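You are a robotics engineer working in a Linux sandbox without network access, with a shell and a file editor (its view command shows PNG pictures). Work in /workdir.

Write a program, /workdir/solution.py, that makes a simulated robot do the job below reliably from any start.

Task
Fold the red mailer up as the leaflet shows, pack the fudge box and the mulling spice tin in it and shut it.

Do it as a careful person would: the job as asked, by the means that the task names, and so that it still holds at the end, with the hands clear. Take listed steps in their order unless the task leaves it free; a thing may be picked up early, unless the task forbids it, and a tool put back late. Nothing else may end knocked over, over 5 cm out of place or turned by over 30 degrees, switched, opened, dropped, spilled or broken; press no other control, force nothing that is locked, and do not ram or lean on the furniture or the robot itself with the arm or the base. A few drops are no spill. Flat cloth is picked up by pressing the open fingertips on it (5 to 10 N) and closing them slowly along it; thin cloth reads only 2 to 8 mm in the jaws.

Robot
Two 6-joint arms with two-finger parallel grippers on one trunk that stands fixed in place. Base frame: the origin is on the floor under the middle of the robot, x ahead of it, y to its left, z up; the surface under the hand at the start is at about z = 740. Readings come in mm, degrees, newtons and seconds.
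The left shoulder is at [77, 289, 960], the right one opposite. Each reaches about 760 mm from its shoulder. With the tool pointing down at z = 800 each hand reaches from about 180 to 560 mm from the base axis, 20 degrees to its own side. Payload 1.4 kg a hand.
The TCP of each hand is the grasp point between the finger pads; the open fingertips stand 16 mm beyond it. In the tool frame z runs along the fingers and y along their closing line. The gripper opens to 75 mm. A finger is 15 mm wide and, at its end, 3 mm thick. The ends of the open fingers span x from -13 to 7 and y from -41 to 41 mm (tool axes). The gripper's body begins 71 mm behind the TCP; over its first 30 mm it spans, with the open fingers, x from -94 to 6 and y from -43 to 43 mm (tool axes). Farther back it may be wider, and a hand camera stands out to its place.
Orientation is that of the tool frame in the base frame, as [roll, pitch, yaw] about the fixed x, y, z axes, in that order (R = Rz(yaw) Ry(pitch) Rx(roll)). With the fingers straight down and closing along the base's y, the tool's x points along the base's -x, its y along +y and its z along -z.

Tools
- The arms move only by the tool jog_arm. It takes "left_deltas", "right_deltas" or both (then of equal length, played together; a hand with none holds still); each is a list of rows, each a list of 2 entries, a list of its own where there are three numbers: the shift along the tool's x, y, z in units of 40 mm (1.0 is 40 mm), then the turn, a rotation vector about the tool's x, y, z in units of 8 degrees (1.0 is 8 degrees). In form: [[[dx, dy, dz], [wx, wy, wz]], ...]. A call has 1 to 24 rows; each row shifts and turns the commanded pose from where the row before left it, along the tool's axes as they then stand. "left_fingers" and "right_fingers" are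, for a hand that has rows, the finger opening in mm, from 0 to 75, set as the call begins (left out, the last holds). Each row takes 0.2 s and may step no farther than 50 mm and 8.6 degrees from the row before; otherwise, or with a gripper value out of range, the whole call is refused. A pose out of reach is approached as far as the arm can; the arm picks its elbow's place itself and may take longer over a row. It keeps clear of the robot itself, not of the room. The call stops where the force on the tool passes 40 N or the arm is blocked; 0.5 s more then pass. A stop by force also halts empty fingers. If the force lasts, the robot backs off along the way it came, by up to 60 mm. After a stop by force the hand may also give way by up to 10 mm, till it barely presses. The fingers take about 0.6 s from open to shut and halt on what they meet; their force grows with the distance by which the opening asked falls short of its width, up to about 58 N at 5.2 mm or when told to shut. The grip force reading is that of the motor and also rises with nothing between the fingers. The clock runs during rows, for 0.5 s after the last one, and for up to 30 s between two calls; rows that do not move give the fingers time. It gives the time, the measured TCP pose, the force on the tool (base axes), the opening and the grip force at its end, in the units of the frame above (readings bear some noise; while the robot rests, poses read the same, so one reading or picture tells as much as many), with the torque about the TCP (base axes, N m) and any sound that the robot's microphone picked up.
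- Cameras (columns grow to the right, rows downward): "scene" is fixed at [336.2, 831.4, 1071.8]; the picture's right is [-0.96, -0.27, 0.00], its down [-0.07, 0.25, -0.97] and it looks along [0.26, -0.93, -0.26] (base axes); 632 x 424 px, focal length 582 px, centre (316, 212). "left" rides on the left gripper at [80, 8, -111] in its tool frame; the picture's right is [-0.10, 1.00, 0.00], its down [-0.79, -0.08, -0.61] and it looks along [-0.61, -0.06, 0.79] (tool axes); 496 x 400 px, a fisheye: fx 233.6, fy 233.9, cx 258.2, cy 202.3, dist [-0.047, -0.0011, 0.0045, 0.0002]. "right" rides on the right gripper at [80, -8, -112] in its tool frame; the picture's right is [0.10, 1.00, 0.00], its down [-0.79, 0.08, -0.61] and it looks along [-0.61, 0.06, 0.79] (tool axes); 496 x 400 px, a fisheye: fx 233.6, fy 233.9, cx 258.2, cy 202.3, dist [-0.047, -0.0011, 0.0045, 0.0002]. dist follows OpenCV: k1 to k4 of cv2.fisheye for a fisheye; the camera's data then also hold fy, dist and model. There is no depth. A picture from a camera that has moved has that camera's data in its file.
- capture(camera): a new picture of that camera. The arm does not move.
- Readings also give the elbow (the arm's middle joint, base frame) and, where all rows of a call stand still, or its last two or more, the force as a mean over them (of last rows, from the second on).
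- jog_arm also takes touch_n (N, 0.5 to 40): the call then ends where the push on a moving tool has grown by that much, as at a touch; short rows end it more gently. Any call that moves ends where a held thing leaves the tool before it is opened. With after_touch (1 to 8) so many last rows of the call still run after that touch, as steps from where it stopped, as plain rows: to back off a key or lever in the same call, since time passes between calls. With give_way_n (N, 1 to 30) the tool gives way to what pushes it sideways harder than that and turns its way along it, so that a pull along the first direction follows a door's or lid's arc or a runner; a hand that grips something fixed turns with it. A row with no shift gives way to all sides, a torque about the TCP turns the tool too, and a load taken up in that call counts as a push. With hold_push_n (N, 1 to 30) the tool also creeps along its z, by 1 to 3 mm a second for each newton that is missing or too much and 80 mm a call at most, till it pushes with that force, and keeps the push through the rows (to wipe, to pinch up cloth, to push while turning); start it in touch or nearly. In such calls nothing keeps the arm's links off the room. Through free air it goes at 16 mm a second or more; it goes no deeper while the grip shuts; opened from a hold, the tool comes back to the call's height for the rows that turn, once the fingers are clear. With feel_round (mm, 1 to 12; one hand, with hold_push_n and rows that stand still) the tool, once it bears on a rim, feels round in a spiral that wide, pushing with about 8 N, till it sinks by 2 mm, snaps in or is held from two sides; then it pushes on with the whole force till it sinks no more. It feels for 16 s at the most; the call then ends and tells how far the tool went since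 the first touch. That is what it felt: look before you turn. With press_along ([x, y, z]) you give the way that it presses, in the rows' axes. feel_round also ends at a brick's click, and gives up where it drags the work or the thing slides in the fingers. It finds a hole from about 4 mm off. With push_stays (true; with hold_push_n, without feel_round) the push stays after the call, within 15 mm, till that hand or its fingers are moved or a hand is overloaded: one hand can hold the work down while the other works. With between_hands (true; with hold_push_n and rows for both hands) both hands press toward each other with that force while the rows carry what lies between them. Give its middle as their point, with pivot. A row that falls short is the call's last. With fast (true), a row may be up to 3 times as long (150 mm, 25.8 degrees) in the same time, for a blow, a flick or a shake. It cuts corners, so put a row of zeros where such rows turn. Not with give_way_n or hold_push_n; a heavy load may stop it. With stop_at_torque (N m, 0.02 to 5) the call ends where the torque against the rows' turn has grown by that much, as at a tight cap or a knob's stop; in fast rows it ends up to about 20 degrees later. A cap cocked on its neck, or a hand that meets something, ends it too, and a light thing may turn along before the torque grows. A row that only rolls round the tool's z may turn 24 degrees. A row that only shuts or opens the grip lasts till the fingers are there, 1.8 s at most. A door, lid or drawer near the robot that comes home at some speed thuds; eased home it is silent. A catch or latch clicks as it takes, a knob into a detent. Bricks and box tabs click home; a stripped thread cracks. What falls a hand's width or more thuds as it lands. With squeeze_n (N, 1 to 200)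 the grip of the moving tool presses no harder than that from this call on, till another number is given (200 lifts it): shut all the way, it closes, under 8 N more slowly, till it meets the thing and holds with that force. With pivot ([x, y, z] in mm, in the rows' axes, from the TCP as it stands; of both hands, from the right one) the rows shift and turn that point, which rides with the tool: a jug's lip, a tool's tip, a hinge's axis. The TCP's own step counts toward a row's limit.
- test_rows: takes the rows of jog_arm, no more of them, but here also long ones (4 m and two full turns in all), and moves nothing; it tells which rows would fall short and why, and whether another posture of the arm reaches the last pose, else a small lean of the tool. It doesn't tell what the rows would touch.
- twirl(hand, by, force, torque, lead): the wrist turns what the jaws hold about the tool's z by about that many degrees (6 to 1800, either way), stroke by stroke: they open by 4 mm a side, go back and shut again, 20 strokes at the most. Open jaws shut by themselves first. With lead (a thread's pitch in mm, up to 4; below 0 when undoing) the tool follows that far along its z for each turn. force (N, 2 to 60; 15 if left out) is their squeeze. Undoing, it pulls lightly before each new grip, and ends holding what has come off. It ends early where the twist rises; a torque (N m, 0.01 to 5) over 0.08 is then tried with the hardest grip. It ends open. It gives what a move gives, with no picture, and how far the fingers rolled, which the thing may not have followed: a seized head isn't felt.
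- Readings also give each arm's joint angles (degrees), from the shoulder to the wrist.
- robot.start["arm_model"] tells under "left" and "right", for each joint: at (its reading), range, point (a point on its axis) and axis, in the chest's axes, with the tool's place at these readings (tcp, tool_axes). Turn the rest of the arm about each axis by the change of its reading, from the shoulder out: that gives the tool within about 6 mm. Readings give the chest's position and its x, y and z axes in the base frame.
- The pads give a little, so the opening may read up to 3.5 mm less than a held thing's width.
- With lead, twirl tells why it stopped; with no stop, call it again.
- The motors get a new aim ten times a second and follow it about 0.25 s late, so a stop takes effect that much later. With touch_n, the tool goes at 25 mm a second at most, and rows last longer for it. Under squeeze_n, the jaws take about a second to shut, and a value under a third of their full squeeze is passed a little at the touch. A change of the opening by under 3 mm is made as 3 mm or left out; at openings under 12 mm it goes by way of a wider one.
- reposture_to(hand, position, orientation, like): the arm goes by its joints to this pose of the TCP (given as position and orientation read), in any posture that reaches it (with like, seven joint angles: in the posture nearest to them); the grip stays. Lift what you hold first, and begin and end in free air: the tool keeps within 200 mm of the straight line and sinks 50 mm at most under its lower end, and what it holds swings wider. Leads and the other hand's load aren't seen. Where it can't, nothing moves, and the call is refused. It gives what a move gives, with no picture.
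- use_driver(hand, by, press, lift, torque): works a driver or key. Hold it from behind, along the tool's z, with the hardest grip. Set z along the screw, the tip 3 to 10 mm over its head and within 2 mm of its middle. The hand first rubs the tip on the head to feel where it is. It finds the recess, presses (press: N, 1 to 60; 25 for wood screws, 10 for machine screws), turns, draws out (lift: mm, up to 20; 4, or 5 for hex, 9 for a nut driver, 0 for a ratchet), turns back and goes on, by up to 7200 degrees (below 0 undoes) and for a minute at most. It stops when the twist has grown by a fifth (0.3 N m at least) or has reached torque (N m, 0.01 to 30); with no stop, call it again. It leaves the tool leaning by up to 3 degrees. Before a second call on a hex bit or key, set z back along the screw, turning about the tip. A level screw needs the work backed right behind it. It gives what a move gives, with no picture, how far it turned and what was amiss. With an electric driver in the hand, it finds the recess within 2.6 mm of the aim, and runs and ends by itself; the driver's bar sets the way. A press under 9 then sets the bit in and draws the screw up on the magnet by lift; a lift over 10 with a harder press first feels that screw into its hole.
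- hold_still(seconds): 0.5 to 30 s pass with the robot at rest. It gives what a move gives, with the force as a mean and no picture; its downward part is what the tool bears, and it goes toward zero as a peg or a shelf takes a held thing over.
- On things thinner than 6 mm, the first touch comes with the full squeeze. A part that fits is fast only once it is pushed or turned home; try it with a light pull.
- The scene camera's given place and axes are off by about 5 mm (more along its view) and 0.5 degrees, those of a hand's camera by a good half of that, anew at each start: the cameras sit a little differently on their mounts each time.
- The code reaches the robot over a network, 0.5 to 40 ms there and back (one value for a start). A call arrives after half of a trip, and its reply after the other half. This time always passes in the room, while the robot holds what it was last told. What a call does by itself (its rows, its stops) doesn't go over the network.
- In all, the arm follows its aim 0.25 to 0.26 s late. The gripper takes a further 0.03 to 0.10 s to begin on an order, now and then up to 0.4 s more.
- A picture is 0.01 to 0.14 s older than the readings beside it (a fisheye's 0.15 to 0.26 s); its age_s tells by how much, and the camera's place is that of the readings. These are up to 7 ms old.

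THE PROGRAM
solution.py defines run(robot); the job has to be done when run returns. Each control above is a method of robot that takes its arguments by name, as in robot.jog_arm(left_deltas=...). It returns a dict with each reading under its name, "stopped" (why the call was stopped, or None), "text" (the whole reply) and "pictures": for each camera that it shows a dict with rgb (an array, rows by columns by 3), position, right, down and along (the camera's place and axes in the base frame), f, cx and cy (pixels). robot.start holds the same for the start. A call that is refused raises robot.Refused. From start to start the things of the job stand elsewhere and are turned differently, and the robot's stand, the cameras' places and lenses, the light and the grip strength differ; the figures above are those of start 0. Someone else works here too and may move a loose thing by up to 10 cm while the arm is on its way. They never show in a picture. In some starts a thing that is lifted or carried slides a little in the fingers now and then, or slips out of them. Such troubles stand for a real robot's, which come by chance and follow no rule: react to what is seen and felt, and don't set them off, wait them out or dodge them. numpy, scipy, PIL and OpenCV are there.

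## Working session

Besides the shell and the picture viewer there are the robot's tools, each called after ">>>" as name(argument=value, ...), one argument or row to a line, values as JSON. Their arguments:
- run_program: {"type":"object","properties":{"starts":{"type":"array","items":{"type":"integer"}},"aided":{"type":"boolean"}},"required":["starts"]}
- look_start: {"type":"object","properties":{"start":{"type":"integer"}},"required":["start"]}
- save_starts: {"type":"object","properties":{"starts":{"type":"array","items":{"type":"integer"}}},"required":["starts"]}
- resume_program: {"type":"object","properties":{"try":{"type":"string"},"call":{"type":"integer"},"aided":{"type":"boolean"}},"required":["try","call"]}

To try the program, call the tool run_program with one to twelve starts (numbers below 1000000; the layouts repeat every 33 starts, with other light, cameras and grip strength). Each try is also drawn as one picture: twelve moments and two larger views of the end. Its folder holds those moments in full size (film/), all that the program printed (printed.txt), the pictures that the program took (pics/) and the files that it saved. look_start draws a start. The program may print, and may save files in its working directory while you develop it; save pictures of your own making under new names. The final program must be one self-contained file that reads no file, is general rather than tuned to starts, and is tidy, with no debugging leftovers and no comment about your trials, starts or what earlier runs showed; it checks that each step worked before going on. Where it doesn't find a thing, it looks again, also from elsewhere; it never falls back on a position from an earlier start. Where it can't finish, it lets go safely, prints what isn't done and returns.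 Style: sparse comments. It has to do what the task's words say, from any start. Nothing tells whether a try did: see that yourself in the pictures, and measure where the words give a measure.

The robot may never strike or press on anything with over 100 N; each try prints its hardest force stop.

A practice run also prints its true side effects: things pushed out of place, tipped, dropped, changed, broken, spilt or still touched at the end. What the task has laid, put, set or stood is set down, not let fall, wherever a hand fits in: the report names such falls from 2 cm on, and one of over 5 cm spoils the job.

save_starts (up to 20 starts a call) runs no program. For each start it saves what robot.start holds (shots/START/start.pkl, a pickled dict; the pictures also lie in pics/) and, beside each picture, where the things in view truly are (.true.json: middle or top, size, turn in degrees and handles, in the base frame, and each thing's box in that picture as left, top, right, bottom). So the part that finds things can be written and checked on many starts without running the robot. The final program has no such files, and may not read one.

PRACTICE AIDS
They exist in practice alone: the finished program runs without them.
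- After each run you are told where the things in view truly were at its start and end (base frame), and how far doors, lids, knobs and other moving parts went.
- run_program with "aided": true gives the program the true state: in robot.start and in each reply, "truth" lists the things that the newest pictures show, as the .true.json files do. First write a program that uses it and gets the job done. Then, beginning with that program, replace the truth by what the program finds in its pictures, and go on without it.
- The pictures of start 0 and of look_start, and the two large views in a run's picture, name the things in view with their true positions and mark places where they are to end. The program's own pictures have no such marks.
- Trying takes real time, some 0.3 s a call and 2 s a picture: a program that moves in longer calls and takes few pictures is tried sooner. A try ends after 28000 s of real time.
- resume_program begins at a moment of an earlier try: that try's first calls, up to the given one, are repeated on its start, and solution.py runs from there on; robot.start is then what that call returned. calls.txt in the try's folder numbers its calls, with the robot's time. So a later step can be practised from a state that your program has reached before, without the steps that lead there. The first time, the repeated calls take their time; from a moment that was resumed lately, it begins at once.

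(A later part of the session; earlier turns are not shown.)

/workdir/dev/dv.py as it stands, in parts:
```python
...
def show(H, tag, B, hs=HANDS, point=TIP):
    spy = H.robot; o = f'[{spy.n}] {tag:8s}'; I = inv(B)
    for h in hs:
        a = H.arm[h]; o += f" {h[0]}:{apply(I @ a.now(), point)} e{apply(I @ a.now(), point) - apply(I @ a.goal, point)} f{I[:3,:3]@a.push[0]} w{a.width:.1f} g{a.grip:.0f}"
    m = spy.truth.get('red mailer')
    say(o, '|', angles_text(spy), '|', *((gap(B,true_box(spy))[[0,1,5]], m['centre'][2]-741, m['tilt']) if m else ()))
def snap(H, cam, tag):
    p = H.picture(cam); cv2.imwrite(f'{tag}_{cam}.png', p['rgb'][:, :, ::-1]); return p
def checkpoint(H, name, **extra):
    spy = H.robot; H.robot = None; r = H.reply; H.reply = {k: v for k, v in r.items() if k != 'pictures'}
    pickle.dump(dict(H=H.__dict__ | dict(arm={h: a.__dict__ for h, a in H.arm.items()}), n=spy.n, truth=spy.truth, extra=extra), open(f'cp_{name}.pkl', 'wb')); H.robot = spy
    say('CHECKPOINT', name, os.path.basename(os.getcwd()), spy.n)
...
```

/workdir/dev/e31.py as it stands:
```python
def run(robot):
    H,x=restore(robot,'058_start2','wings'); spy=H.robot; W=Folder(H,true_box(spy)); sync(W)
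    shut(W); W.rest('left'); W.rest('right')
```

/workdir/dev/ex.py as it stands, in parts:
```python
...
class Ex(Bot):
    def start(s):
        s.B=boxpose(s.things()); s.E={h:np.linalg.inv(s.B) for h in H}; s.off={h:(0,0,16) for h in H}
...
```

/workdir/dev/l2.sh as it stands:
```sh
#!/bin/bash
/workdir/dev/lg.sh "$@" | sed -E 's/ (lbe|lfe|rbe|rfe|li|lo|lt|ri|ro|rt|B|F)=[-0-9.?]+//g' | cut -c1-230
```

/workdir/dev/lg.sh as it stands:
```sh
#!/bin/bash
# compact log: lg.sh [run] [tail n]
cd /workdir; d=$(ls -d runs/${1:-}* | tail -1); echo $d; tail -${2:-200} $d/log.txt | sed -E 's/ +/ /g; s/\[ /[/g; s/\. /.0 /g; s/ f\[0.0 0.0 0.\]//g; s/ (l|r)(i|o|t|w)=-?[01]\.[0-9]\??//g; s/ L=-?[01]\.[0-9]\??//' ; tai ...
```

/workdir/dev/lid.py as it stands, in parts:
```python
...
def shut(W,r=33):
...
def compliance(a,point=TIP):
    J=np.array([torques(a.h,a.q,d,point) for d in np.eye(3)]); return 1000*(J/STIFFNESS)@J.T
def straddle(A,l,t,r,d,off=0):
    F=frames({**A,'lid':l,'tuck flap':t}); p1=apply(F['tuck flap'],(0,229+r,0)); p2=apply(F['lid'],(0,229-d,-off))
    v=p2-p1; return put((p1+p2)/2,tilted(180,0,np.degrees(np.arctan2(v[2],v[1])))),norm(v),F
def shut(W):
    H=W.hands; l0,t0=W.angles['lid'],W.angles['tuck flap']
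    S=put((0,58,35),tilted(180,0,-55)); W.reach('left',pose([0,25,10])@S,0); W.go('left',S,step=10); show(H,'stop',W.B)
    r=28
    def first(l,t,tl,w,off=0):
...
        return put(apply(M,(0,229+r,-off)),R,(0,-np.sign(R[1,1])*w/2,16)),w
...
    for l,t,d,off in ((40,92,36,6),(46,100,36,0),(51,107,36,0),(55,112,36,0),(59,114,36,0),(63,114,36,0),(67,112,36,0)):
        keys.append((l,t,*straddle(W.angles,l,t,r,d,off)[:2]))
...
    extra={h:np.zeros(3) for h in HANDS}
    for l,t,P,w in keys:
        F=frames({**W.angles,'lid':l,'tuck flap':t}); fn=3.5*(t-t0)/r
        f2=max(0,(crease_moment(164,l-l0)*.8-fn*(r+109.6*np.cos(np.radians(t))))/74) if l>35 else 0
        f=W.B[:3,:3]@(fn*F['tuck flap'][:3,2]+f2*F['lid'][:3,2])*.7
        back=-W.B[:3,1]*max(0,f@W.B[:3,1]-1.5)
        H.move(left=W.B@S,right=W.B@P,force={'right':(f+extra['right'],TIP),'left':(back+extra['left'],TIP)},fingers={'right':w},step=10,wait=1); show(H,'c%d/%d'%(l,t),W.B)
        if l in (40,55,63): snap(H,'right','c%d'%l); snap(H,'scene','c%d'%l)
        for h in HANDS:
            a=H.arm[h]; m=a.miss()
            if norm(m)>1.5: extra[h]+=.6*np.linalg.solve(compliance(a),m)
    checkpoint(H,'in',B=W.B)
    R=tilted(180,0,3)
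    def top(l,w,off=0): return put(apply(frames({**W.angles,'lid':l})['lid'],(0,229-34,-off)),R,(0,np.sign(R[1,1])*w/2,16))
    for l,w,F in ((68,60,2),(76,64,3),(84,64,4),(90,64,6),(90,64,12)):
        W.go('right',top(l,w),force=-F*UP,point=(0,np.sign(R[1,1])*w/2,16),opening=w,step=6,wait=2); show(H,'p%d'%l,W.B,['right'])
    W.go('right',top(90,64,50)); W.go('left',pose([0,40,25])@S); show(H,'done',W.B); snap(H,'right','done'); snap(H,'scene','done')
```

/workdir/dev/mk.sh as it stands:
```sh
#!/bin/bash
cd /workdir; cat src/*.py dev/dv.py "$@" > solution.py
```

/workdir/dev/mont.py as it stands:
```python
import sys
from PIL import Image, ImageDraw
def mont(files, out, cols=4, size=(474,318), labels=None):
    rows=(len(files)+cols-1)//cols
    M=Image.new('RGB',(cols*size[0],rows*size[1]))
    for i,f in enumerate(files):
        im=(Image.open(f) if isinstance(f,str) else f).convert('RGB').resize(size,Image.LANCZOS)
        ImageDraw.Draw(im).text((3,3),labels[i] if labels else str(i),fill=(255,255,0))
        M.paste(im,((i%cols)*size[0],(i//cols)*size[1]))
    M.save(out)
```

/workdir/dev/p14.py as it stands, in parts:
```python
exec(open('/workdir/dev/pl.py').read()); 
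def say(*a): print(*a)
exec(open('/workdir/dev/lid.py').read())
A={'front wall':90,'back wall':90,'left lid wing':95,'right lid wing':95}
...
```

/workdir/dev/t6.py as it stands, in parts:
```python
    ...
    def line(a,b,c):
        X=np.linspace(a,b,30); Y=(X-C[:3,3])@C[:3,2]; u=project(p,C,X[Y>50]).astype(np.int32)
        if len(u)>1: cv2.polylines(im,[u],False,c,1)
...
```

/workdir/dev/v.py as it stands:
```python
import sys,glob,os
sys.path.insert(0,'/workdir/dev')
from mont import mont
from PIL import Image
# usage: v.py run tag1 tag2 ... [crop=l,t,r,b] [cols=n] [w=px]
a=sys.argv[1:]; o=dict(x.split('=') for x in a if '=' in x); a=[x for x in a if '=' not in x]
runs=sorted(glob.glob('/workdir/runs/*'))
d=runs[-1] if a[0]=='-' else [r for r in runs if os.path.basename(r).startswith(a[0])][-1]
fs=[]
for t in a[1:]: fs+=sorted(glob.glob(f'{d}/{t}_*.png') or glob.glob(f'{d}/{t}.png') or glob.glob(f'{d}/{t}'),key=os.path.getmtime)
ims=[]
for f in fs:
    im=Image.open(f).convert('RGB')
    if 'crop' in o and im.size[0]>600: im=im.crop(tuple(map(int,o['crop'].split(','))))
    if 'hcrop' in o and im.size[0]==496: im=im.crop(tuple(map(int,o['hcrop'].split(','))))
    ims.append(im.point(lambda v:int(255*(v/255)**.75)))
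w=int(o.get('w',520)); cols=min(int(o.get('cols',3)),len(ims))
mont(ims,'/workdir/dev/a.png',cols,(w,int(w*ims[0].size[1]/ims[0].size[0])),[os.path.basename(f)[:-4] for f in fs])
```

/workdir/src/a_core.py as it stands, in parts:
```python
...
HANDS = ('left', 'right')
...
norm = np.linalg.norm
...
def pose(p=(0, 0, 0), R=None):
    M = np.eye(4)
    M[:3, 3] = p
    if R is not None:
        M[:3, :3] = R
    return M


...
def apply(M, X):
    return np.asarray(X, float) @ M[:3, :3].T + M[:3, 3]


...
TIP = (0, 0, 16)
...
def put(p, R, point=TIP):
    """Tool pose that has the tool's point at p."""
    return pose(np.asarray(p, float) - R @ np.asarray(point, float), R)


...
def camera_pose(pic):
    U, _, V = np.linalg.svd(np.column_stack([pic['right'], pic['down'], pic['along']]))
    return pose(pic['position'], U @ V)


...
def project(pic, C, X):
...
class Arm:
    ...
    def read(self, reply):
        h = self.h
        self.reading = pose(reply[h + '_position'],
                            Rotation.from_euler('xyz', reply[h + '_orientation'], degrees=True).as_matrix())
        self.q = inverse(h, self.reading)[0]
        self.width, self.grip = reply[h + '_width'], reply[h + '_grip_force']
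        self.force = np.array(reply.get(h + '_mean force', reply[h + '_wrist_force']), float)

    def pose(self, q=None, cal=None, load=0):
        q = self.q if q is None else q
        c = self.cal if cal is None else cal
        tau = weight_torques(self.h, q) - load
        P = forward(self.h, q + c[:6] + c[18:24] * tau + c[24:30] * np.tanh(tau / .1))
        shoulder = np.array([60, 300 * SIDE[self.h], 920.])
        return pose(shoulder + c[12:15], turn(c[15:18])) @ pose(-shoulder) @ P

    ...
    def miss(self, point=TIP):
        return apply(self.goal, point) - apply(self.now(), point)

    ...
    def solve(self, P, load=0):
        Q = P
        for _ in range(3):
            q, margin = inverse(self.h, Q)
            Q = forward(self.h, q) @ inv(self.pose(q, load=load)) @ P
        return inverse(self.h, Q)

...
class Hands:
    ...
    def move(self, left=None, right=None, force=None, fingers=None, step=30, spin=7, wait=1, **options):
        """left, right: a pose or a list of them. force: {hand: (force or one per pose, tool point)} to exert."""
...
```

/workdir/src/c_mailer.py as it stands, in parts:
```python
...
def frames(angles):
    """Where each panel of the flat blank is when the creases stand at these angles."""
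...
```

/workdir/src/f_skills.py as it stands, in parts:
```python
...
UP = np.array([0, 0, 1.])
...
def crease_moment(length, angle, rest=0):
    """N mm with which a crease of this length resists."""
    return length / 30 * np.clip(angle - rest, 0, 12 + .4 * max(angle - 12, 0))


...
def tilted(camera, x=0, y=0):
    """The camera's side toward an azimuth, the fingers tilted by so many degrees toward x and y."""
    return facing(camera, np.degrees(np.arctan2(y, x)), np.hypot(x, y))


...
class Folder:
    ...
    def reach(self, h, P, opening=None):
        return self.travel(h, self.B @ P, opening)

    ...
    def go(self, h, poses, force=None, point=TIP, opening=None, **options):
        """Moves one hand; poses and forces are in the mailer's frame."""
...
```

View /workdir/dev/a.png

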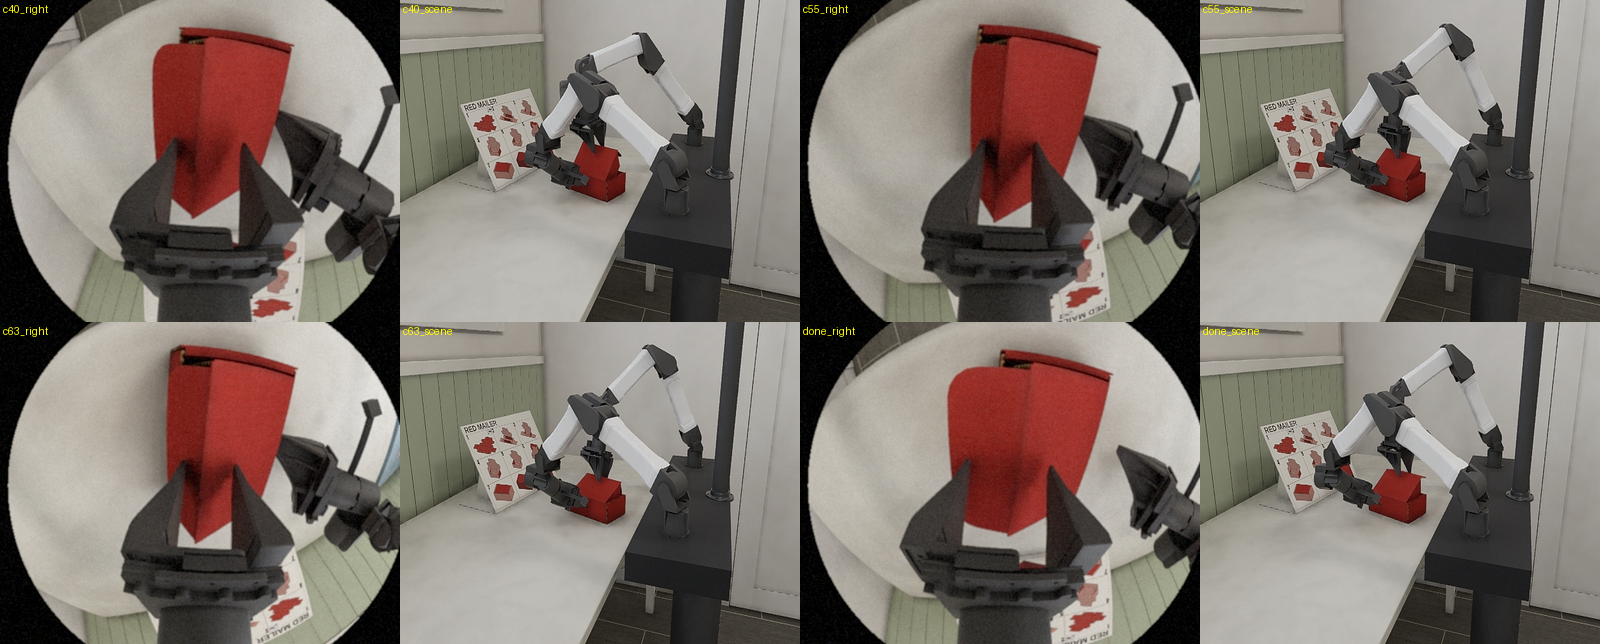

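```bash
cd /workdir; python3 - <<'E'
s=open('dev/lid.py').read()
i=s.rindex("def shut(W):")
s=s[:i]+'''def shut(W):
    H=W.hands; l0,t0=W.angles['lid'],W.angles['tuck flap']
    S=put((0,58,35),tilted(180,0,-55)); W.reach('left',pose([0,25,10])@S,0); W.go('left',S,step=10); show(H,'stop',W.B)
    r=33
    def first(l,t,tl,w,off=0):
        M=frames({**W.angles,'lid':l,'tuck flap':t})['tuck flap']; R=tilted(180,max(0,tl-10),tl)
        return put(apply(M,(0,229+r,-off)),R,(0,-np.sign(R[1,1])*w/2,16)),w
    keys=[(l0,t0,*first(l0,t0,20,60)),(10,66,*first(10,66,16,60)),(22,76,*first(22,76,10,60)),(32,84,*first(32,84,4,56))]
    for l,t,d,off in ((40,94,36,3),(45,104,36,0),(50,112,36,0),(55,115,36,0),(59,115,36,0),(63,114,36,0),(67,112,36,0)):
        keys.append((l,t,*straddle(W.angles,l,t,r,d,off)[:2]))
    W.reach('right',first(l0,t0,20,60,20)[0],60)
    extra={h:np.zeros(3) for h in HANDS}
    for l,t,P,w in keys:
        F=frames({**W.angles,'lid':l,'tuck flap':t}); fn=4.5*(t-t0)/r
        f2=max(0,(crease_moment(164,l-l0)*.8-fn*(r+109.6*np.cos(np.radians(t))))/74) if l>35 else 0
        f=W.B[:3,:3]@(fn*F['tuck flap'][:3,2]+f2*F['lid'][:3,2])*.8
        back=-W.B[:3,1]*max(0,f@W.B[:3,1]-1.5)
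        for k in range(3 if l>42 else 1):
            H.move(left=W.B@S,right=W.B@P,force={'right':(f+extra['right'],TIP),'left':(back+extra['left'],TIP)},fingers={'right':w},step=10,wait=1); show(H,'c%d/%d'%(l,t),W.B)
            for h in HANDS:
                a=H.arm[h]; m=a.miss()
                if norm(m)>1.5: extra[h]+=.9*np.linalg.solve(compliance(a),m)
            if norm(m)<2.5: break
        if l in (45,55,63): snap(H,'right','c%d'%l); snap(H,'scene','c%d'%l)
    checkpoint(H,'in',B=W.B)
    R=tilted(180,0,3)
    def top(l,w,off=0): return put(apply(frames({**W.angles,'lid':l})['lid'],(0,229-34,-off)),R,(0,np.sign(R[1,1])*w/2,16))
    H.move(left=W.B@S,right=W.B@top(70,60),force={'right':(-2*UP,TIP)},fingers={'right':60},step=5); show(H,'eased',W.B)
    for l,w,F in ((76,64,3),(84,64,4),(90,64,6),(90,64,12)):
        W.go('right',top(l,w),force=-F*UP,point=(0,np.sign(R[1,1])*w/2,16),opening=w,step=6,wait=2); show(H,'p%d'%l,W.B,['right'])
    W.go('right',top(90,64,50)); W.go('left',pose([0,40,25])@S); show(H,'done',W.B); snap(H,'right','done'); snap(H,'scene','done')
'''
open('dev/lid.py','w').write(s)
E
dev/mk.sh dev/flat.py dev/walls.py dev/sides.py dev/lid.py dev/e31.py
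```

```text
(no output)
```

>>> resume_program(
  try="058_start2",
  call=467,
  aided=true,
)

```text
start 2: the program ran to its end; ended at 783 s after 40 calls; force stops 0; side effects: none; picture: runs/063_start2/film.png
truly, at the start (base frame, mm): red mailer middle [394.0, 55.0, 741.0], turned -88.0 degrees; fudge box middle [485.0, 322.0, 749.0], turned 28.0 degrees; red mailer inside top [398.0, 55.0, 743.0], turned -88.0 degrees; mulling spice tin middle [320.0, -296.0, 749.0], turned -126.0 degrees; red mailer right front ear middle [312.0, -63.0, 741.0], turned to -0.0 degrees (shut 90.0, open 0.0); red mailer right inner wall middle [402.0, -139.0, 741.0], turned to 0.0 degrees (shut 90.0, open 0.0); red mailer right wall top middle [401.0, -105.0, 741.0], turned to 0.0 degrees (shut 90.0, open 0.0); red mailer right outer wall middle [399.0, -70.0, 741.0], turned to -0.0 degrees (shut 90.0, open 0.0); red mailer front wall middle [306.0, 51.0, 741.0], turned to 0.0 degrees (shut 90.0, open 0.0); red mailer right back ear middle [485.0, -56.0, 741.0], turned to 0.0 degrees (shut 90.0, open 0.0); red mailer back wall middle [482.0, 59.0, 741.0], turned to -0.0 degrees (shut 90.0, open 0.0); red mailer right lid wing middle [573.0, -43.0, 741.0], turned to 0.0 degrees (shut 90.0, open 0.0); red mailer left front ear middle [303.0, 166.0, 741.0], turned to -0.0 degrees (shut 90.0, open 0.0); red mailer left outer wall middle [389.0, 180.0, 741.0], turned to -0.0 degrees (shut 90.0, open 0.0); red mailer lid middle [568.0, 62.0, 741.0], turned to -0.0 degrees (shut 90.0, open 0.0); red mailer left inner wall middle [386.0, 249.0, 741.0], turned to 0.0 degrees (shut 90.0, open 0.0)
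truly, at the end (base frame, mm): red mailer middle [388.0, -49.0, 741.0], turned -18.0 degrees; fudge box middle [398.0, -53.0, 752.0], turned -18.0 degrees; red mailer front wall middle [370.0, -103.0, 773.0], turned to 89.2 degrees (shut 90.0, open 0.0); red mailer tuck flap middle [371.0, -100.0, 772.0], turned to 88.3 degrees (shut 90.0, open 0.0); red mailer lid middle [388.0, -48.0, 802.0], turned to 91.2 degrees (shut 90.0, open 0.0); red mailer right wall top middle [474.0, -77.0, 805.0], turned to 78.6 degrees (shut 90.0, open 0.0); red mailer left wall top middle [303.0, -20.0, 805.0], turned to 89.8 degrees (shut 90.0, open 0.0); red mailer right inner wall middle [470.0, -76.0, 775.0], turned to 100.6 degrees (shut 90.0, open 0.0); red mailer right outer wall middle [477.0, -78.0, 773.0], turned to 89.7 degrees (shut 90.0, open 0.0); red mailer left lid wing middle [313.0, -22.0, 779.0], turned to 94.9 degrees (shut 90.0, open 0.0); red mailer left inner wall middle [306.0, -21.0, 774.0], turned to 89.6 degrees (shut 90.0, open 0.0); red mailer left outer wall middle [300.0, -19.0, 773.0], turned to 89.6 degrees (shut 90.0, open 0.0); red mailer back wall middle [406.0, 4.0, 773.0], turned to 91.2 degrees (shut 90.0, open 0.0)
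truly, parts that move: red mailer right front ear turns from 90 (shut) to 0 (open) degrees: -0 at the start, -0 to -0 on the way, -0 at the end; red mailer right inner wall turns from 90 (shut) to 0 (open) degrees: 0 at the start, 0 to 100.6 on the way, 100.6 at the end; red mailer right wall top turns from 90 (shut) to 0 (open) degrees: 0 at the start, 0 to 78.6 on the way, 78.6 at the end; red mailer right outer wall turns from 90 (shut) to 0 (open) degrees: -0 at the start, -0 to 89.7 on the way, 89.7 at the end; red mailer front wall turns from 90 (shut) to 0 (open) degrees: 0 at the start, 0 to 90.3 on the way, 89.2 at the end; red mailer right back ear turns from 90 (shut) to 0 (open) degrees: 0 at the start, 0 to 0 on the way, 0 at the end; red mailer back wall turns from 90 (shut) to 0 (open) degrees: -0 at the start, -0 to 91.2 on the way, 91.2 at the end; red mailer right lid wing turns from 90 (shut) to 0 (open) degrees: 0 at the start, 0 to 94.9 on the way, 94.9 at the end
```

```bash
cd /workdir; dev/l2.sh | sed -E 's/ (lw|rw)=[0-9.?]+//g'; python3 dev/v.py - c45 c55 c63 done cols=4 w=400
```

```text
runs/063_start2
[469] stop l:[1.4 58.5 36.4] e[1.4 0.5 1.4] w0.0 g41 r:[24.8 -53.7 109.3] e[1.9 -0.2 1.9] w40.5 g0 | L=-5.5 T=53.6 | [-0.0 -0.0 0.] 0.0 0
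[472] c-5/53 l:[0.1 58.8 34.6] e[0.1 0.8 -0.4] w0.0 g41 r:[-0.4 75.3 206.5] e[0.5 2.6 -0.4] w60.5 g0 | L=-4.0 T=54.3 | [-0.1 -0.0 0.0 ] 0.0 0
[473] c10/66 l:[0.3 58.8 34.3] e[0.3 0.8 -0.7] w0.0 g41 r:[-1.1 32.8 188.6] e[-0.7 -2.8 -1.7] f[-0.1 -0.9 -0.9] w60.2 g0 | L=13.0 T=63.4 | [0.1 -0.2 -0.1] 1.0 0
[474] c22/76 l:[0.5 58.8 34.9] e[0.5 0.8 -0.1] w0.0 g41 r:[0.2 17.8 170.6] e[0.2 4.8 2.1] f[-0.0 0.1 -1.8] w60.5 g0 | L=21.1 T=74.7 | [0.0 -0.1 -0.0 ] 0.0 0
[475] c32/84 l:[0.1 58.1 35.1] e[0.1 0.1 0.1] w0.0 g41 r:[-1.5 -4.0 144.0 ] e[-1.5 -0.8 -2.7] f[0.0 0.5 -2.6] w56.4 g0 | L=35.2 T=82.3 | [-0.0 0.0 0.] 0.0 0
[476] c40/94 l:[-0.1 58.2 34.8] e[-0.1 0.2 -0.2] f[0.0 -1.5 0.0 ] w0.0 g41 r:[-0.8 -10.5 128.8] e[-0.8 1.9 3.3] f[0.3 2.1 -1.9] w51.6 g1 | L=40.7 T=91.4 | [-0.2 0.7 0.1] 0.0 0
[477] c45/104 l:[1.5 58.4 34.6] e[1.5 0.4 -0.4] f[-0.0 -2.6 0.0 ] w0.0 g41 r:[-0.7 -19.6 113.4] e[-0.7 -3.3 -2.9] f[0.4 3.0 -3.2] w44.8 g1 | L=50.1 T=100.9 | [-0.2 0.7 0.0 ] 0.0 0
[478] c45/104 l:[-0.8 58.4 34.5] e[-0.8 0.4 -0.5] f[-0.3 -2.6 0.1] w0.0 g41 r:[-0.7 -18.1 115.9] e[-0.7 -1.8 -0.4] f[0.4 3.3 -2.4] w44.8 g1 | L=48.6 T=101.0 | [-0.1 0.8 0.1] 0.0 0
[481] c50/112 l:[0.5 58.8 35.2] e[0.5 0.8 0.2] f[-0.3 -3.2 0.1] w0.0 g41 r:[-0.9 -21.2 108.0 ] e[-0.9 -2.8 -0.8] f[0.4 4.1 -2.5] w41.3 g2 | L=53.9 T=109.4 | [-0.2 0.8 0.1] 0.0 0
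[482] c50/112 l:[-1.8 58.9 31.7] e[-1.8 0.9 -3.3] f[-0.3 -3.2 0.1] w0.0 g41 r:[-0.7 -20.0 107.3] e[-0.7 -1.6 -1.5] f[0.5 4.5 -2.5] w41.3 g2 | L=54.0 T=111.7 | [-0.2 0.8 0.1] 0.0 0
[483] c55/115 l:[-0.5 58.6 34.7] e[-0.5 0.6 -0.3] f[-0.1 -3.6 0.7] w0.0 g41 r:[-0.2 -19.9 102.8] e[-0.2 1.3 0.9] f[0.5 4.9 -2.0 ] w41.0 g1 | L=55.7 T=118.8 | [-0.0 0.3 0.1] 0.0 0
[486] c59/115 l:[1.4 58.2 35.5] e[1.4 0.2 0.5] f[-0.1 -3.7 0.7] w0.0 g41 r:[1.6 -17.7 98.9] e[1.6 5.9 2.6] f[0.6 4.9 -1.8] w41.0 g0 | L=52.9 T=123.2 | [-0.1 0.3 0.3] 0.0 0
[487] c59/115 l:[-0.6 57.9 35.8] e[-0.6 -0.1 0.8] f[-0.1 -3.7 0.7] w0.0 g41 r:[2.1 -16.7 99.5] e[2.1 7.0 3.2] f[0.6 3.8 -1.6] w38.3 g1 | L=52.0 T=126.9 | [0.0 -0.5 0.6] 0.0 0
[488] c59/115 l:[-0.3 57.2 34.3] e[-0.3 -0.8 -0.7] f[-0.1 -3.7 0.7] w0.0 g42 r:[2.4 -17.0 100.0 ] e[2.4 6.6 3.6] f[0.5 2.6 -1.4] w38.3 g1 | L=51.5 T=127.0 | [0.2 -1.2 0.7] 0.0 0
[489] c63/114 l:[-0.3 55.7 37.7] e[-0.3 -2.3 2.7] f[-0.1 -3.9 0.7] w0.0 g42 r:[3.2 -19.7 95.6] e[3.2 6.2 4.9] f[0.4 1.6 -1.2] w38.9 g2 | L=54.3 T=127.9 | [-0.0 -2.8 1.1] 0.0 0
[490] c63/114 l:[0.4 56.0 34.3] e[0.4 -2.0 -0.7] f[-0.0 -3.4 0.3] w0.0 g42 r:[3.1 -20.4 94.9] e[3.1 5.5 4.2] f[0.3 0.9 -1.7] w39.2 g3 | L=54.6 T=127.4 | [-0.0 -2.8 1.0 ] 0.0 0
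[491] c63/114 l:[-3.7 55.7 36.3] e[-3.7 -2.3 1.3] f[-0.3 -2.6 0.8] w0.0 g41 r:[3.1 -21.3 94.0 ] e[3.1 4.6 3.3] f[0.1 0.2 -2.1] w39.2 g4 | L=55.9 T=126.6 | [0.1 -2.9 1.0 ] 0.0 0
[494] c67/112 l:[4.1 55.2 36.8] e[4.1 -2.8 1.8] f[0.3 -2.3 0.6] w0.0 g42 r:[2.2 -25.5 87.2] e[2.2 2.7 2.4] f[-0.2 -0.4 -2.0 ] w40.2 g3 | L=62.1 T=123.7 | [-0.3 -4.0 1.1] 0.0 0
[495] c67/112 l:[-3.9 55.7 38.0 ] e[-3.9 -2.3 3.0 ] f[-0.7 -1.2 0.8] w0.0 g41 r:[0.9 -25.6 86.6] e[0.9 2.6 1.7] f[-0.4 -0.6 -2.3] w40.2 g4 | L=62.6 T=123.1 | [-1.0 -4.3 1.0 ] 0.0 0
[496] c67/112 l:[0.4 55.7 36.5] e[0.4 -2.3 1.5] f[0.1 -1.1 0.2] w0.0 g41 r:[-1.6 -30.5 82.2] e[-1.6 -2.4 -2.6] f[-0.4 -1.1 -2.4] w40.2 g3 | L=67.2 T=120.3 | [-3.3 -6.3 0.7] 0.0 0
CHECKPOINT in 063_start2 496
[497] eased l:[-0.6 56.6 36.8] e[-0.6 -1.4 1.8] w0.0 g41 r:[-1.8 -38.2 90.2] e[-1.8 5.4 -0.3] f[0.0 0.0 -2.] w60.5 g1 | L=64.9 T=105.2 | [-3.7 -5.8 0.8] 0.0 0
[498] p76 r:[-0.2 -42.7 79.9] e[-0.2 5.3 -2.9] f[0.0 0.0 -3.] w64.5 g1 | L=74.2 T=101.9 | [-3.7 -5.7 0.7] 0.0 0
[499] p84 r:[-1.1 -46.9 68.4] e[-1.1 3.2 -4.1] f[0.0 0.0 -4.] w64.5 g1 | L=85.6 T=93.8 | [-4.3 -7.8 1.0 ] 0.0 0
[500] p90 r:[-1.0 -47.2 62.0 ] e[-1.0 3.6 -2.6] f[0.0 0.0 -6.] w64.5 g0 | L=91.3 T=88.3 | [-4.2 -8.3 1.1] 0.0 0
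[501] p90 r:[-1.1 -47.0 62.8] e[-1.1 3.7 -1.8] f[0.0 0.0 -12.] w64.5 g1 | L=91.3 T=88.3 | [-4.2 -8.3 1.1] 0.0 0
[503] done l:[1.5 100.0 58.6] e[1.5 2.0 -1.4] w0.0 g42 r:[-0.1 -48.4 118.7] e[-0.1 2.0 4.1] w64.5 g0 | L=91.2 T=88.3 | [-4.3 -8.6 1.1] 0.0 0
```

View /workdir/runs/063_start2/film.png

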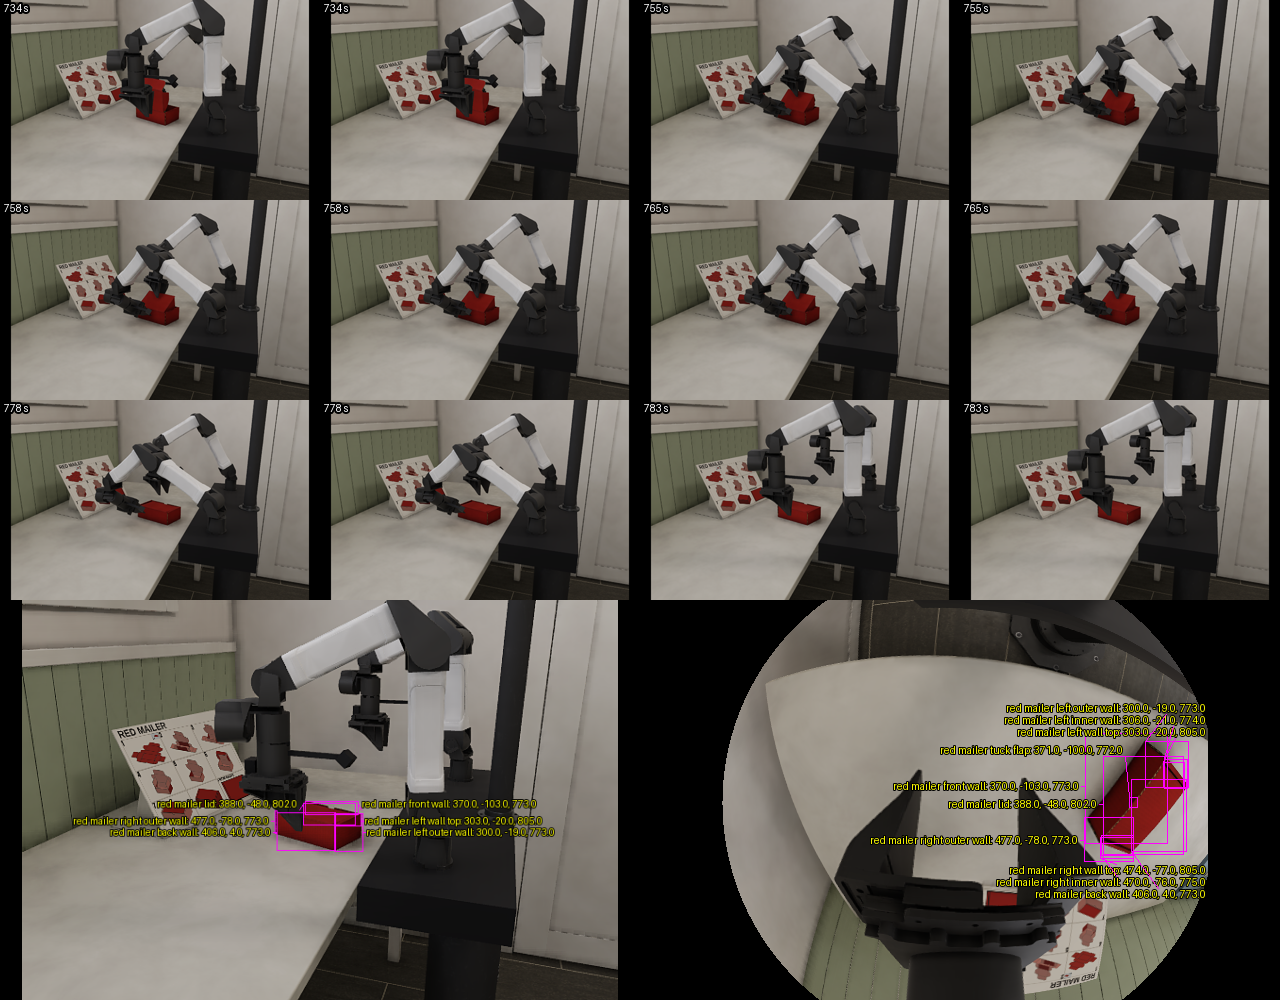

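```bash
cd /workdir
ls runs | wc -l; du -sh runs; ls runs/058_start2 runs/050_start2 runs/050_start2/pics | head -80; cat runs/050_start2/pics/*right*.json | head -40
```

```text
63
575M	runs
runs/050_start2:
back_scene.png
calls.txt
cp_ears.pkl
cp_lside.pkl
cp_palm.pkl
film
film.png
front_scene.png
log.txt
pics
printed.txt
solution.py
under_scene.png

runs/050_start2/pics:
311_scene.json
311_scene.png
327_scene.json
327_scene.png
334_scene.json
334_scene.png

runs/058_start2:
calls.txt
cp_wings.pkl
film
film.png
log.txt
pics
printed.txt
solution.py
w115_right.png
w165_right.png
w55_right.png
wing_scene.pngcat: 'runs/050_start2/pics/*right*.json': No such file or directory
```

```bash
cd /workdir; python3 - <<'E'
import json,glob,numpy as np
names=set()
for s in range(33):
    T={}
    for f in glob.glob(f'shots/{s}/pics/*.true.json')+glob.glob(f'shots/{s}/*.true.json'):
        d=json.load(open(f)); d=d if isinstance(d,list) else d.get('things',d)
        for t in d: T[t['name']]=t; names.add(t['name'])
    g=lambda n:(' %4d %4d %4d'%(*T[n]['centre'][:2],T[n]['yaw'])) if n in T else '    -    -    -'
    lf=[n for n in T if 'mailer' not in n and 'fudge' not in n and 'tin' not in n]
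    print('%2d'%s,g('red mailer'),'|',g('fudge box'),'|',g('mulling spice tin'),'|',[(n,T[n]['centre'],T[n].get('size'),T[n].get('yaw')) for n in lf])
print(names)
E
ls shots/0 shots/0/pics; cat dev/mont.py
```

```text
 0   498   41 -127 |   527  300   -6 |   609 -400  157 | []
 1   428   37  -15 |   311  364 -174 |   390 -237  -66 | []
 2   394   55  -88 |   485  322   28 |   320 -296 -126 | []
 3   446   32  -70 |   530  288   11 |   420 -378   51 | []
 4   490   75   66 |   467  414  127 |   602 -286  -37 | []
 5   306  -35 -109 |   405  353  -28 |   578 -286   71 | []
 6   288   59  -86 |   373  435  -78 |   477 -138  -43 | []
 7   457  -36 -147 |   559  350  -71 |   435 -352    8 | []
 8   389   14  -95 |   399  395  141 |   526 -218  -51 | []
 9   363  -49  -92 |   559  157   28 |   495 -272   85 | []
10   248  -20  -66 |   334  311   59 |   588 -215   12 | []
11   434  -18   97 |   654  241  110 |   601 -340  121 | []
12   420   40 -130 |   536  361  -18 |   438 -259  118 | []
13   406   78  -74 |   277  409  -10 |   468 -221    7 | []
14   438  -72  -73 |   408  343  -82 |   352 -353   19 | []
15   435  -56  -91 |   579  220   36 |   390 -390  119 | []
16   288   16  -71 |   371  303   10 |   404 -293  -68 | []
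17   406  -27  -52 |   382  317   80 |   506 -385  130 | []
18   416   15  114 |   670  291  177 |   621 -313  -75 | []
19   333   66  -84 |   272  343 -165 |   518 -111 -170 | []
20   409   15 -121 |   673  166  125 |   547 -276  -19 | []
21   329   63 -110 |   459  344   77 |   395 -332   81 | []
22   369    4 -116 |   386  382 -163 |   512 -288   61 | []
23   452   82   20 |   376  424  151 |   334 -154   39 | []
24   369   59 -117 |   632  348  104 |   447 -246 -109 | []
25   390  -30 -142 |   333  250  141 |   439 -365  174 | []
26   417  -93  -55 |   417  361   21 |   474 -400  -73 | []
27   426 -223  -36 |   364  112    7 |   390 -452  145 | []
28   391  -90 -112 |   663  187  164 |   544 -413 -134 | []
29   555   67   75 |   550  338   58 |   697 -209  116 | []
30   363 -114   26 |   442  259   31 |   499 -446  -73 | []
31   451   15   84 |   370  386  123 |   321 -358  -80 | []
32   363 -140  -94 |   520  217 -169 |   510 -356   50 | []
{'mulling spice tin', 'red mailer left outer wall', 'red mailer right inner wall', 'red mailer right front ear', 'red mailer right back ear', 'red mailer', 'red mailer left inner wall', 'red mailer inside', 'red mailer left back ear', 'red mailer lid', 'red mailer right outer wall', 'red mailer right wall top', 'red mailer left wall top', 'red mailer back wall', 'red mailer left front ear', 'fudge box', 'red mailer front wall', 'red mailer tuck flap', 'red mailer left lid wing', 'red mailer right lid wing'}
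shots/0:
pics
start.pkl

shots/0/pics:
000_left.json
000_left.png
000_left.true.json
000_right.json
000_right.png
000_right.true.json
000_scene.json
000_scene.png
000_scene.true.json
import sys
from PIL import Image, ImageDraw
def mont(files, out, cols=4, size=(474,318), labels=None):
    rows=(len(files)+cols-1)//cols
    M=Image.new('RGB',(cols*size[0],rows*size[1]))
    for i,f in enumerate(files):
        im=(Image.open(f) if isinstance(f,str) else f).convert('RGB').resize(size,Image.LANCZOS)
        ImageDraw.Draw(im).text((3,3),labels[i] if labels else str(i),fill=(255,255,0))
        M.paste(im,((i%cols)*size[0],(i//cols)*size[1]))
    M.save(out)
```

```bash
cd /workdir; cat > dev/o1.py <<'E'
exec(open('/workdir/dev/pl.py').read())
import pickle,sys
ims=[]
for s in range(int(sys.argv[1]),int(sys.argv[2])):
    st=pickle.load(open(f'shots/{s}/start.pkl','rb'))
    xs,ys=np.meshgrid(np.arange(950,80,-3.5),np.arange(700,-700,-3.5),indexing='ij'); X=np.stack([xs,ys,np.full_like(xs,740)],-1)
    out=np.zeros(xs.shape+(3,),np.uint8); best=np.full(xs.shape,-1e9)
    for h in HANDS:
        p=st['pictures'][h]; C=camera_pose(p); uv=project(p,C,X).astype(np.float32)
        im=cv2.remap(p['rgb'],uv[...,0],uv[...,1],cv2.INTER_LINEAR); q=-np.hypot(xs-C[0,3],ys-C[1,3])-1000*(im.max(2)<60)
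        out[q>best]=im[q>best]; best=np.maximum(best,q)
    out=(255*(out/255.)**.8).astype(np.uint8)
    for x in (165,385,620): cv2.line(out,(0,int((950-x)/3.5)),(12,int((950-x)/3.5)),(255,255,0))
    for y in (430,0,-430): cv2.circle(out,(int((700-y)/3.5),int((950-400)/3.5)),2,(0,255,255))
    cv2.putText(out,str(s),(3,14),0,.5,(255,255,0)); ims.append(out)
while len(ims)%4: ims.append(0*out)
cv2.imwrite('dev/a.png',np.vstack([np.hstack(ims[i:i+4]) for i in range(0,len(ims),4)])[:,:,::-1])
E
python3 dev/o1.py 0 16; cp dev/a.png dev/b.png; python3 dev/o1.py 16 33
```

```text
(no output)
```

View /workdir/dev/b.png

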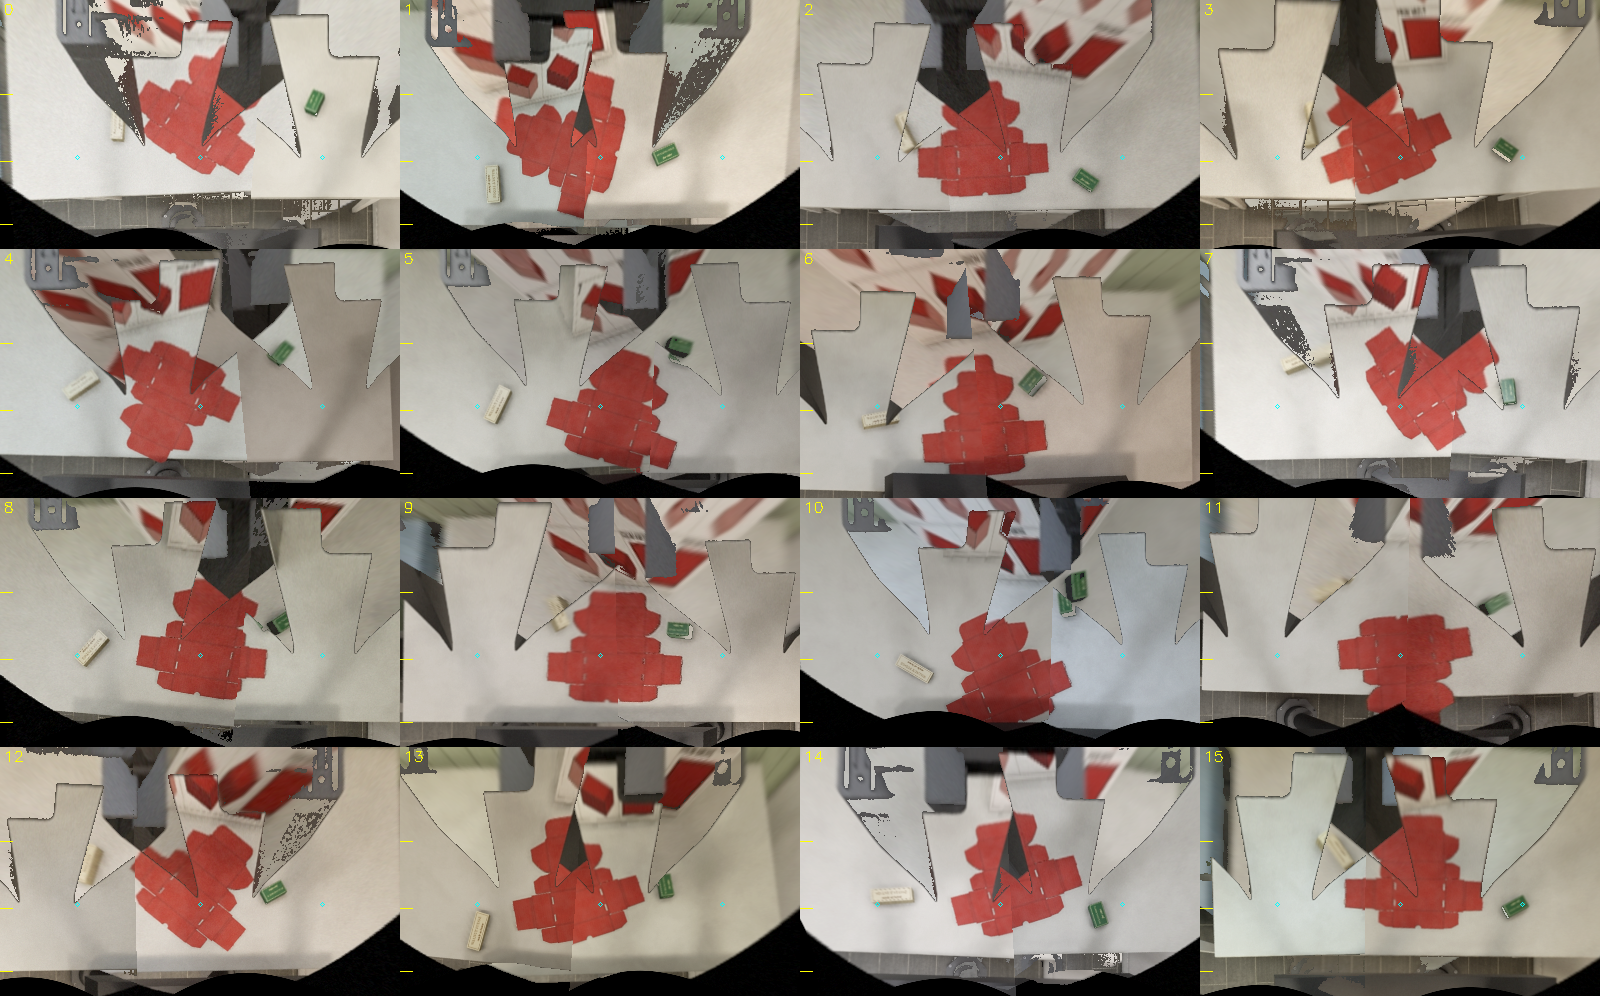

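View /workdir/dev/a.png

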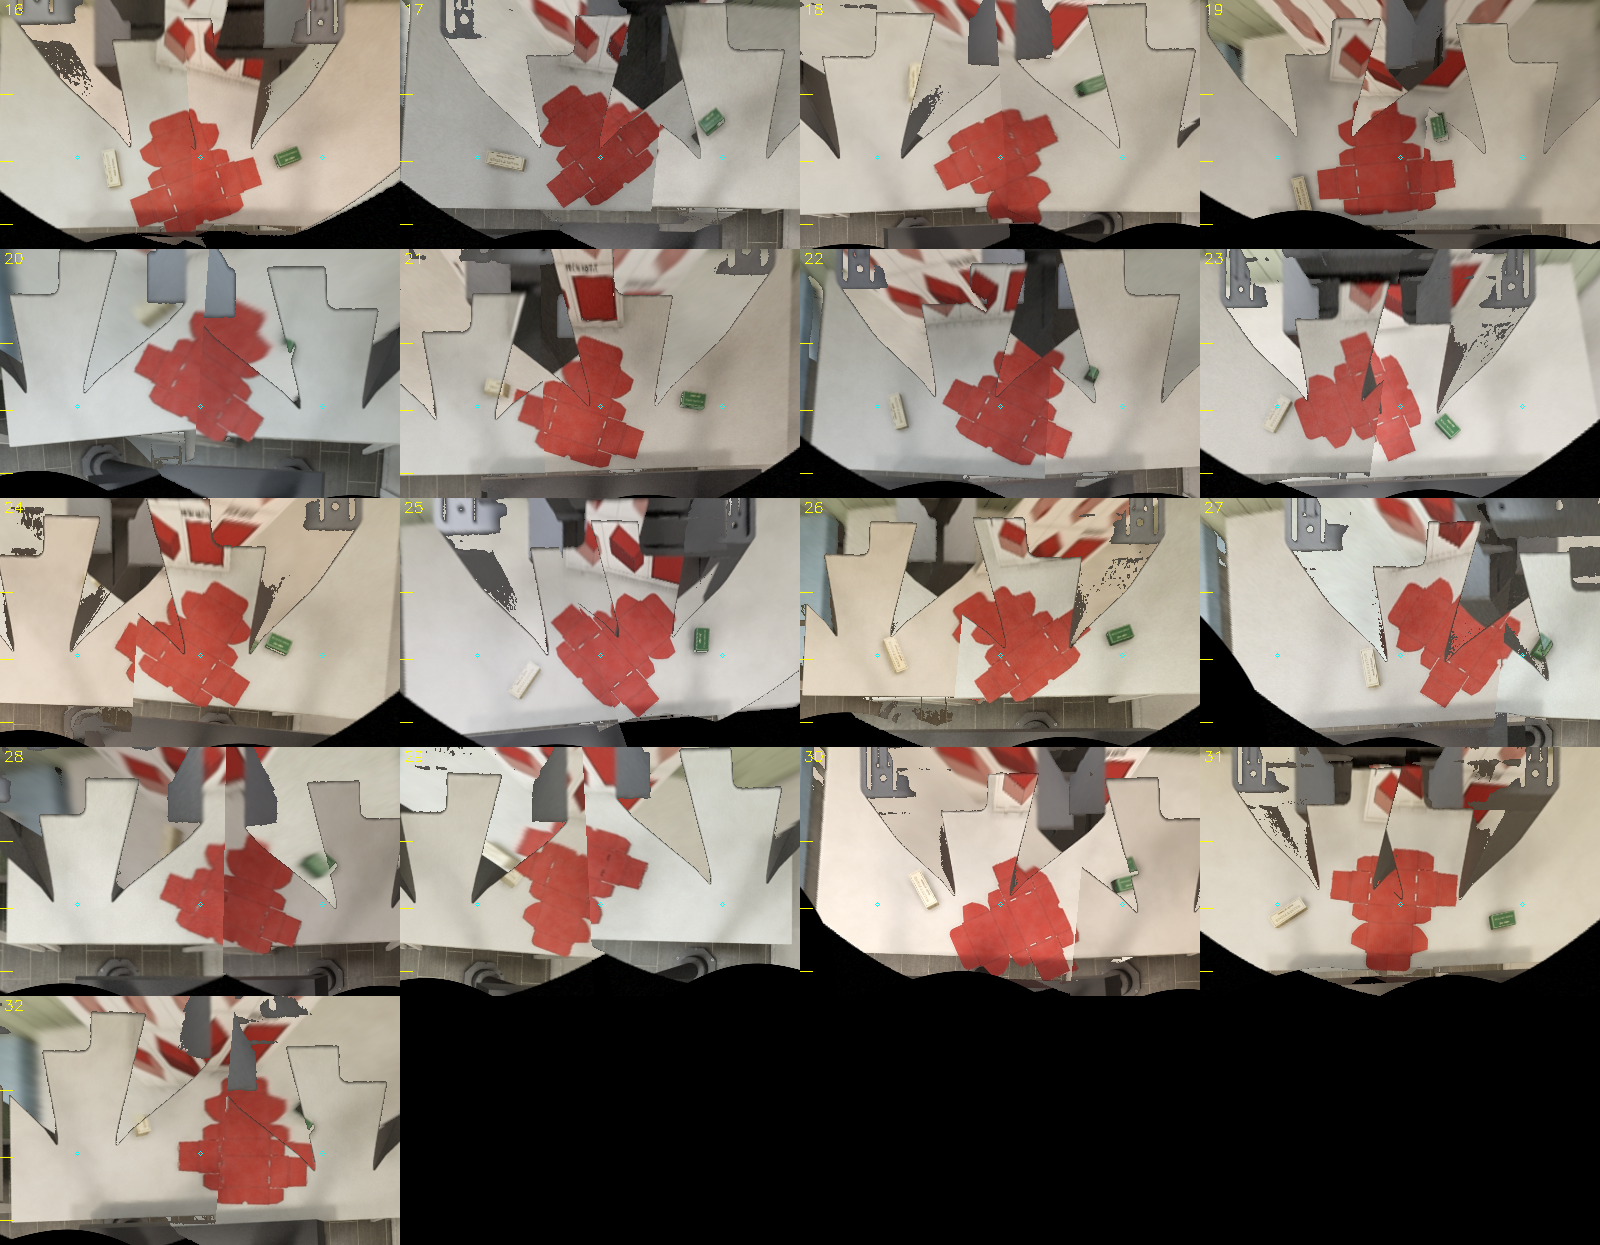

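```bash
cd /workdir; for r in runs/0[3-6]*; do n=$(ls $r/pics 2>/dev/null | grep -E '(left|right).png' | wc -l); [ $n -gt 0 ] && echo -n "$(basename $r):$n "; done; echo; ls runs/053_start2/pics runs/053_start2/film | head -40; python3 - <<'E'
import sys; sys.path.insert(0,'dev')
from mont import mont
from PIL import Image
import glob
fs=glob.glob('runs/053_start2/above_*.png')+['runs/063_start2/done_right.png','runs/058_start2/w55_right.png']
mont([Image.open(f) for f in fs],'dev/a.png',2,(794,640))
E
```

```text
034_start2:2 035_start2:2 036_start2:2 037_start2:2 039_start2:1 040_start2:3 041_start2:1 042_start2:1 044_start2:1 045_start2:1 047_start2:1 051_start2:2 052_start2:2 053_start2:2 054_start2:3 055_start13:2 055_start2:2 056_start2:3 057_start2:3 058_start2:3 059_start2:5 060_start2:2 062_start2:4 063_start2:4 
runs/053_start2/film:
00_467s.png
01_467s.png
02_493s.png
03_493s.png
04_519s.png
05_519s.png
06_546s.png
07_546s.png
08_567s.png
09_567s.png
10_572s.png
11_572s.png

runs/053_start2/pics:
378_left.json
378_left.png
398_right.json
398_right.png
427_scene.json
427_scene.png
```

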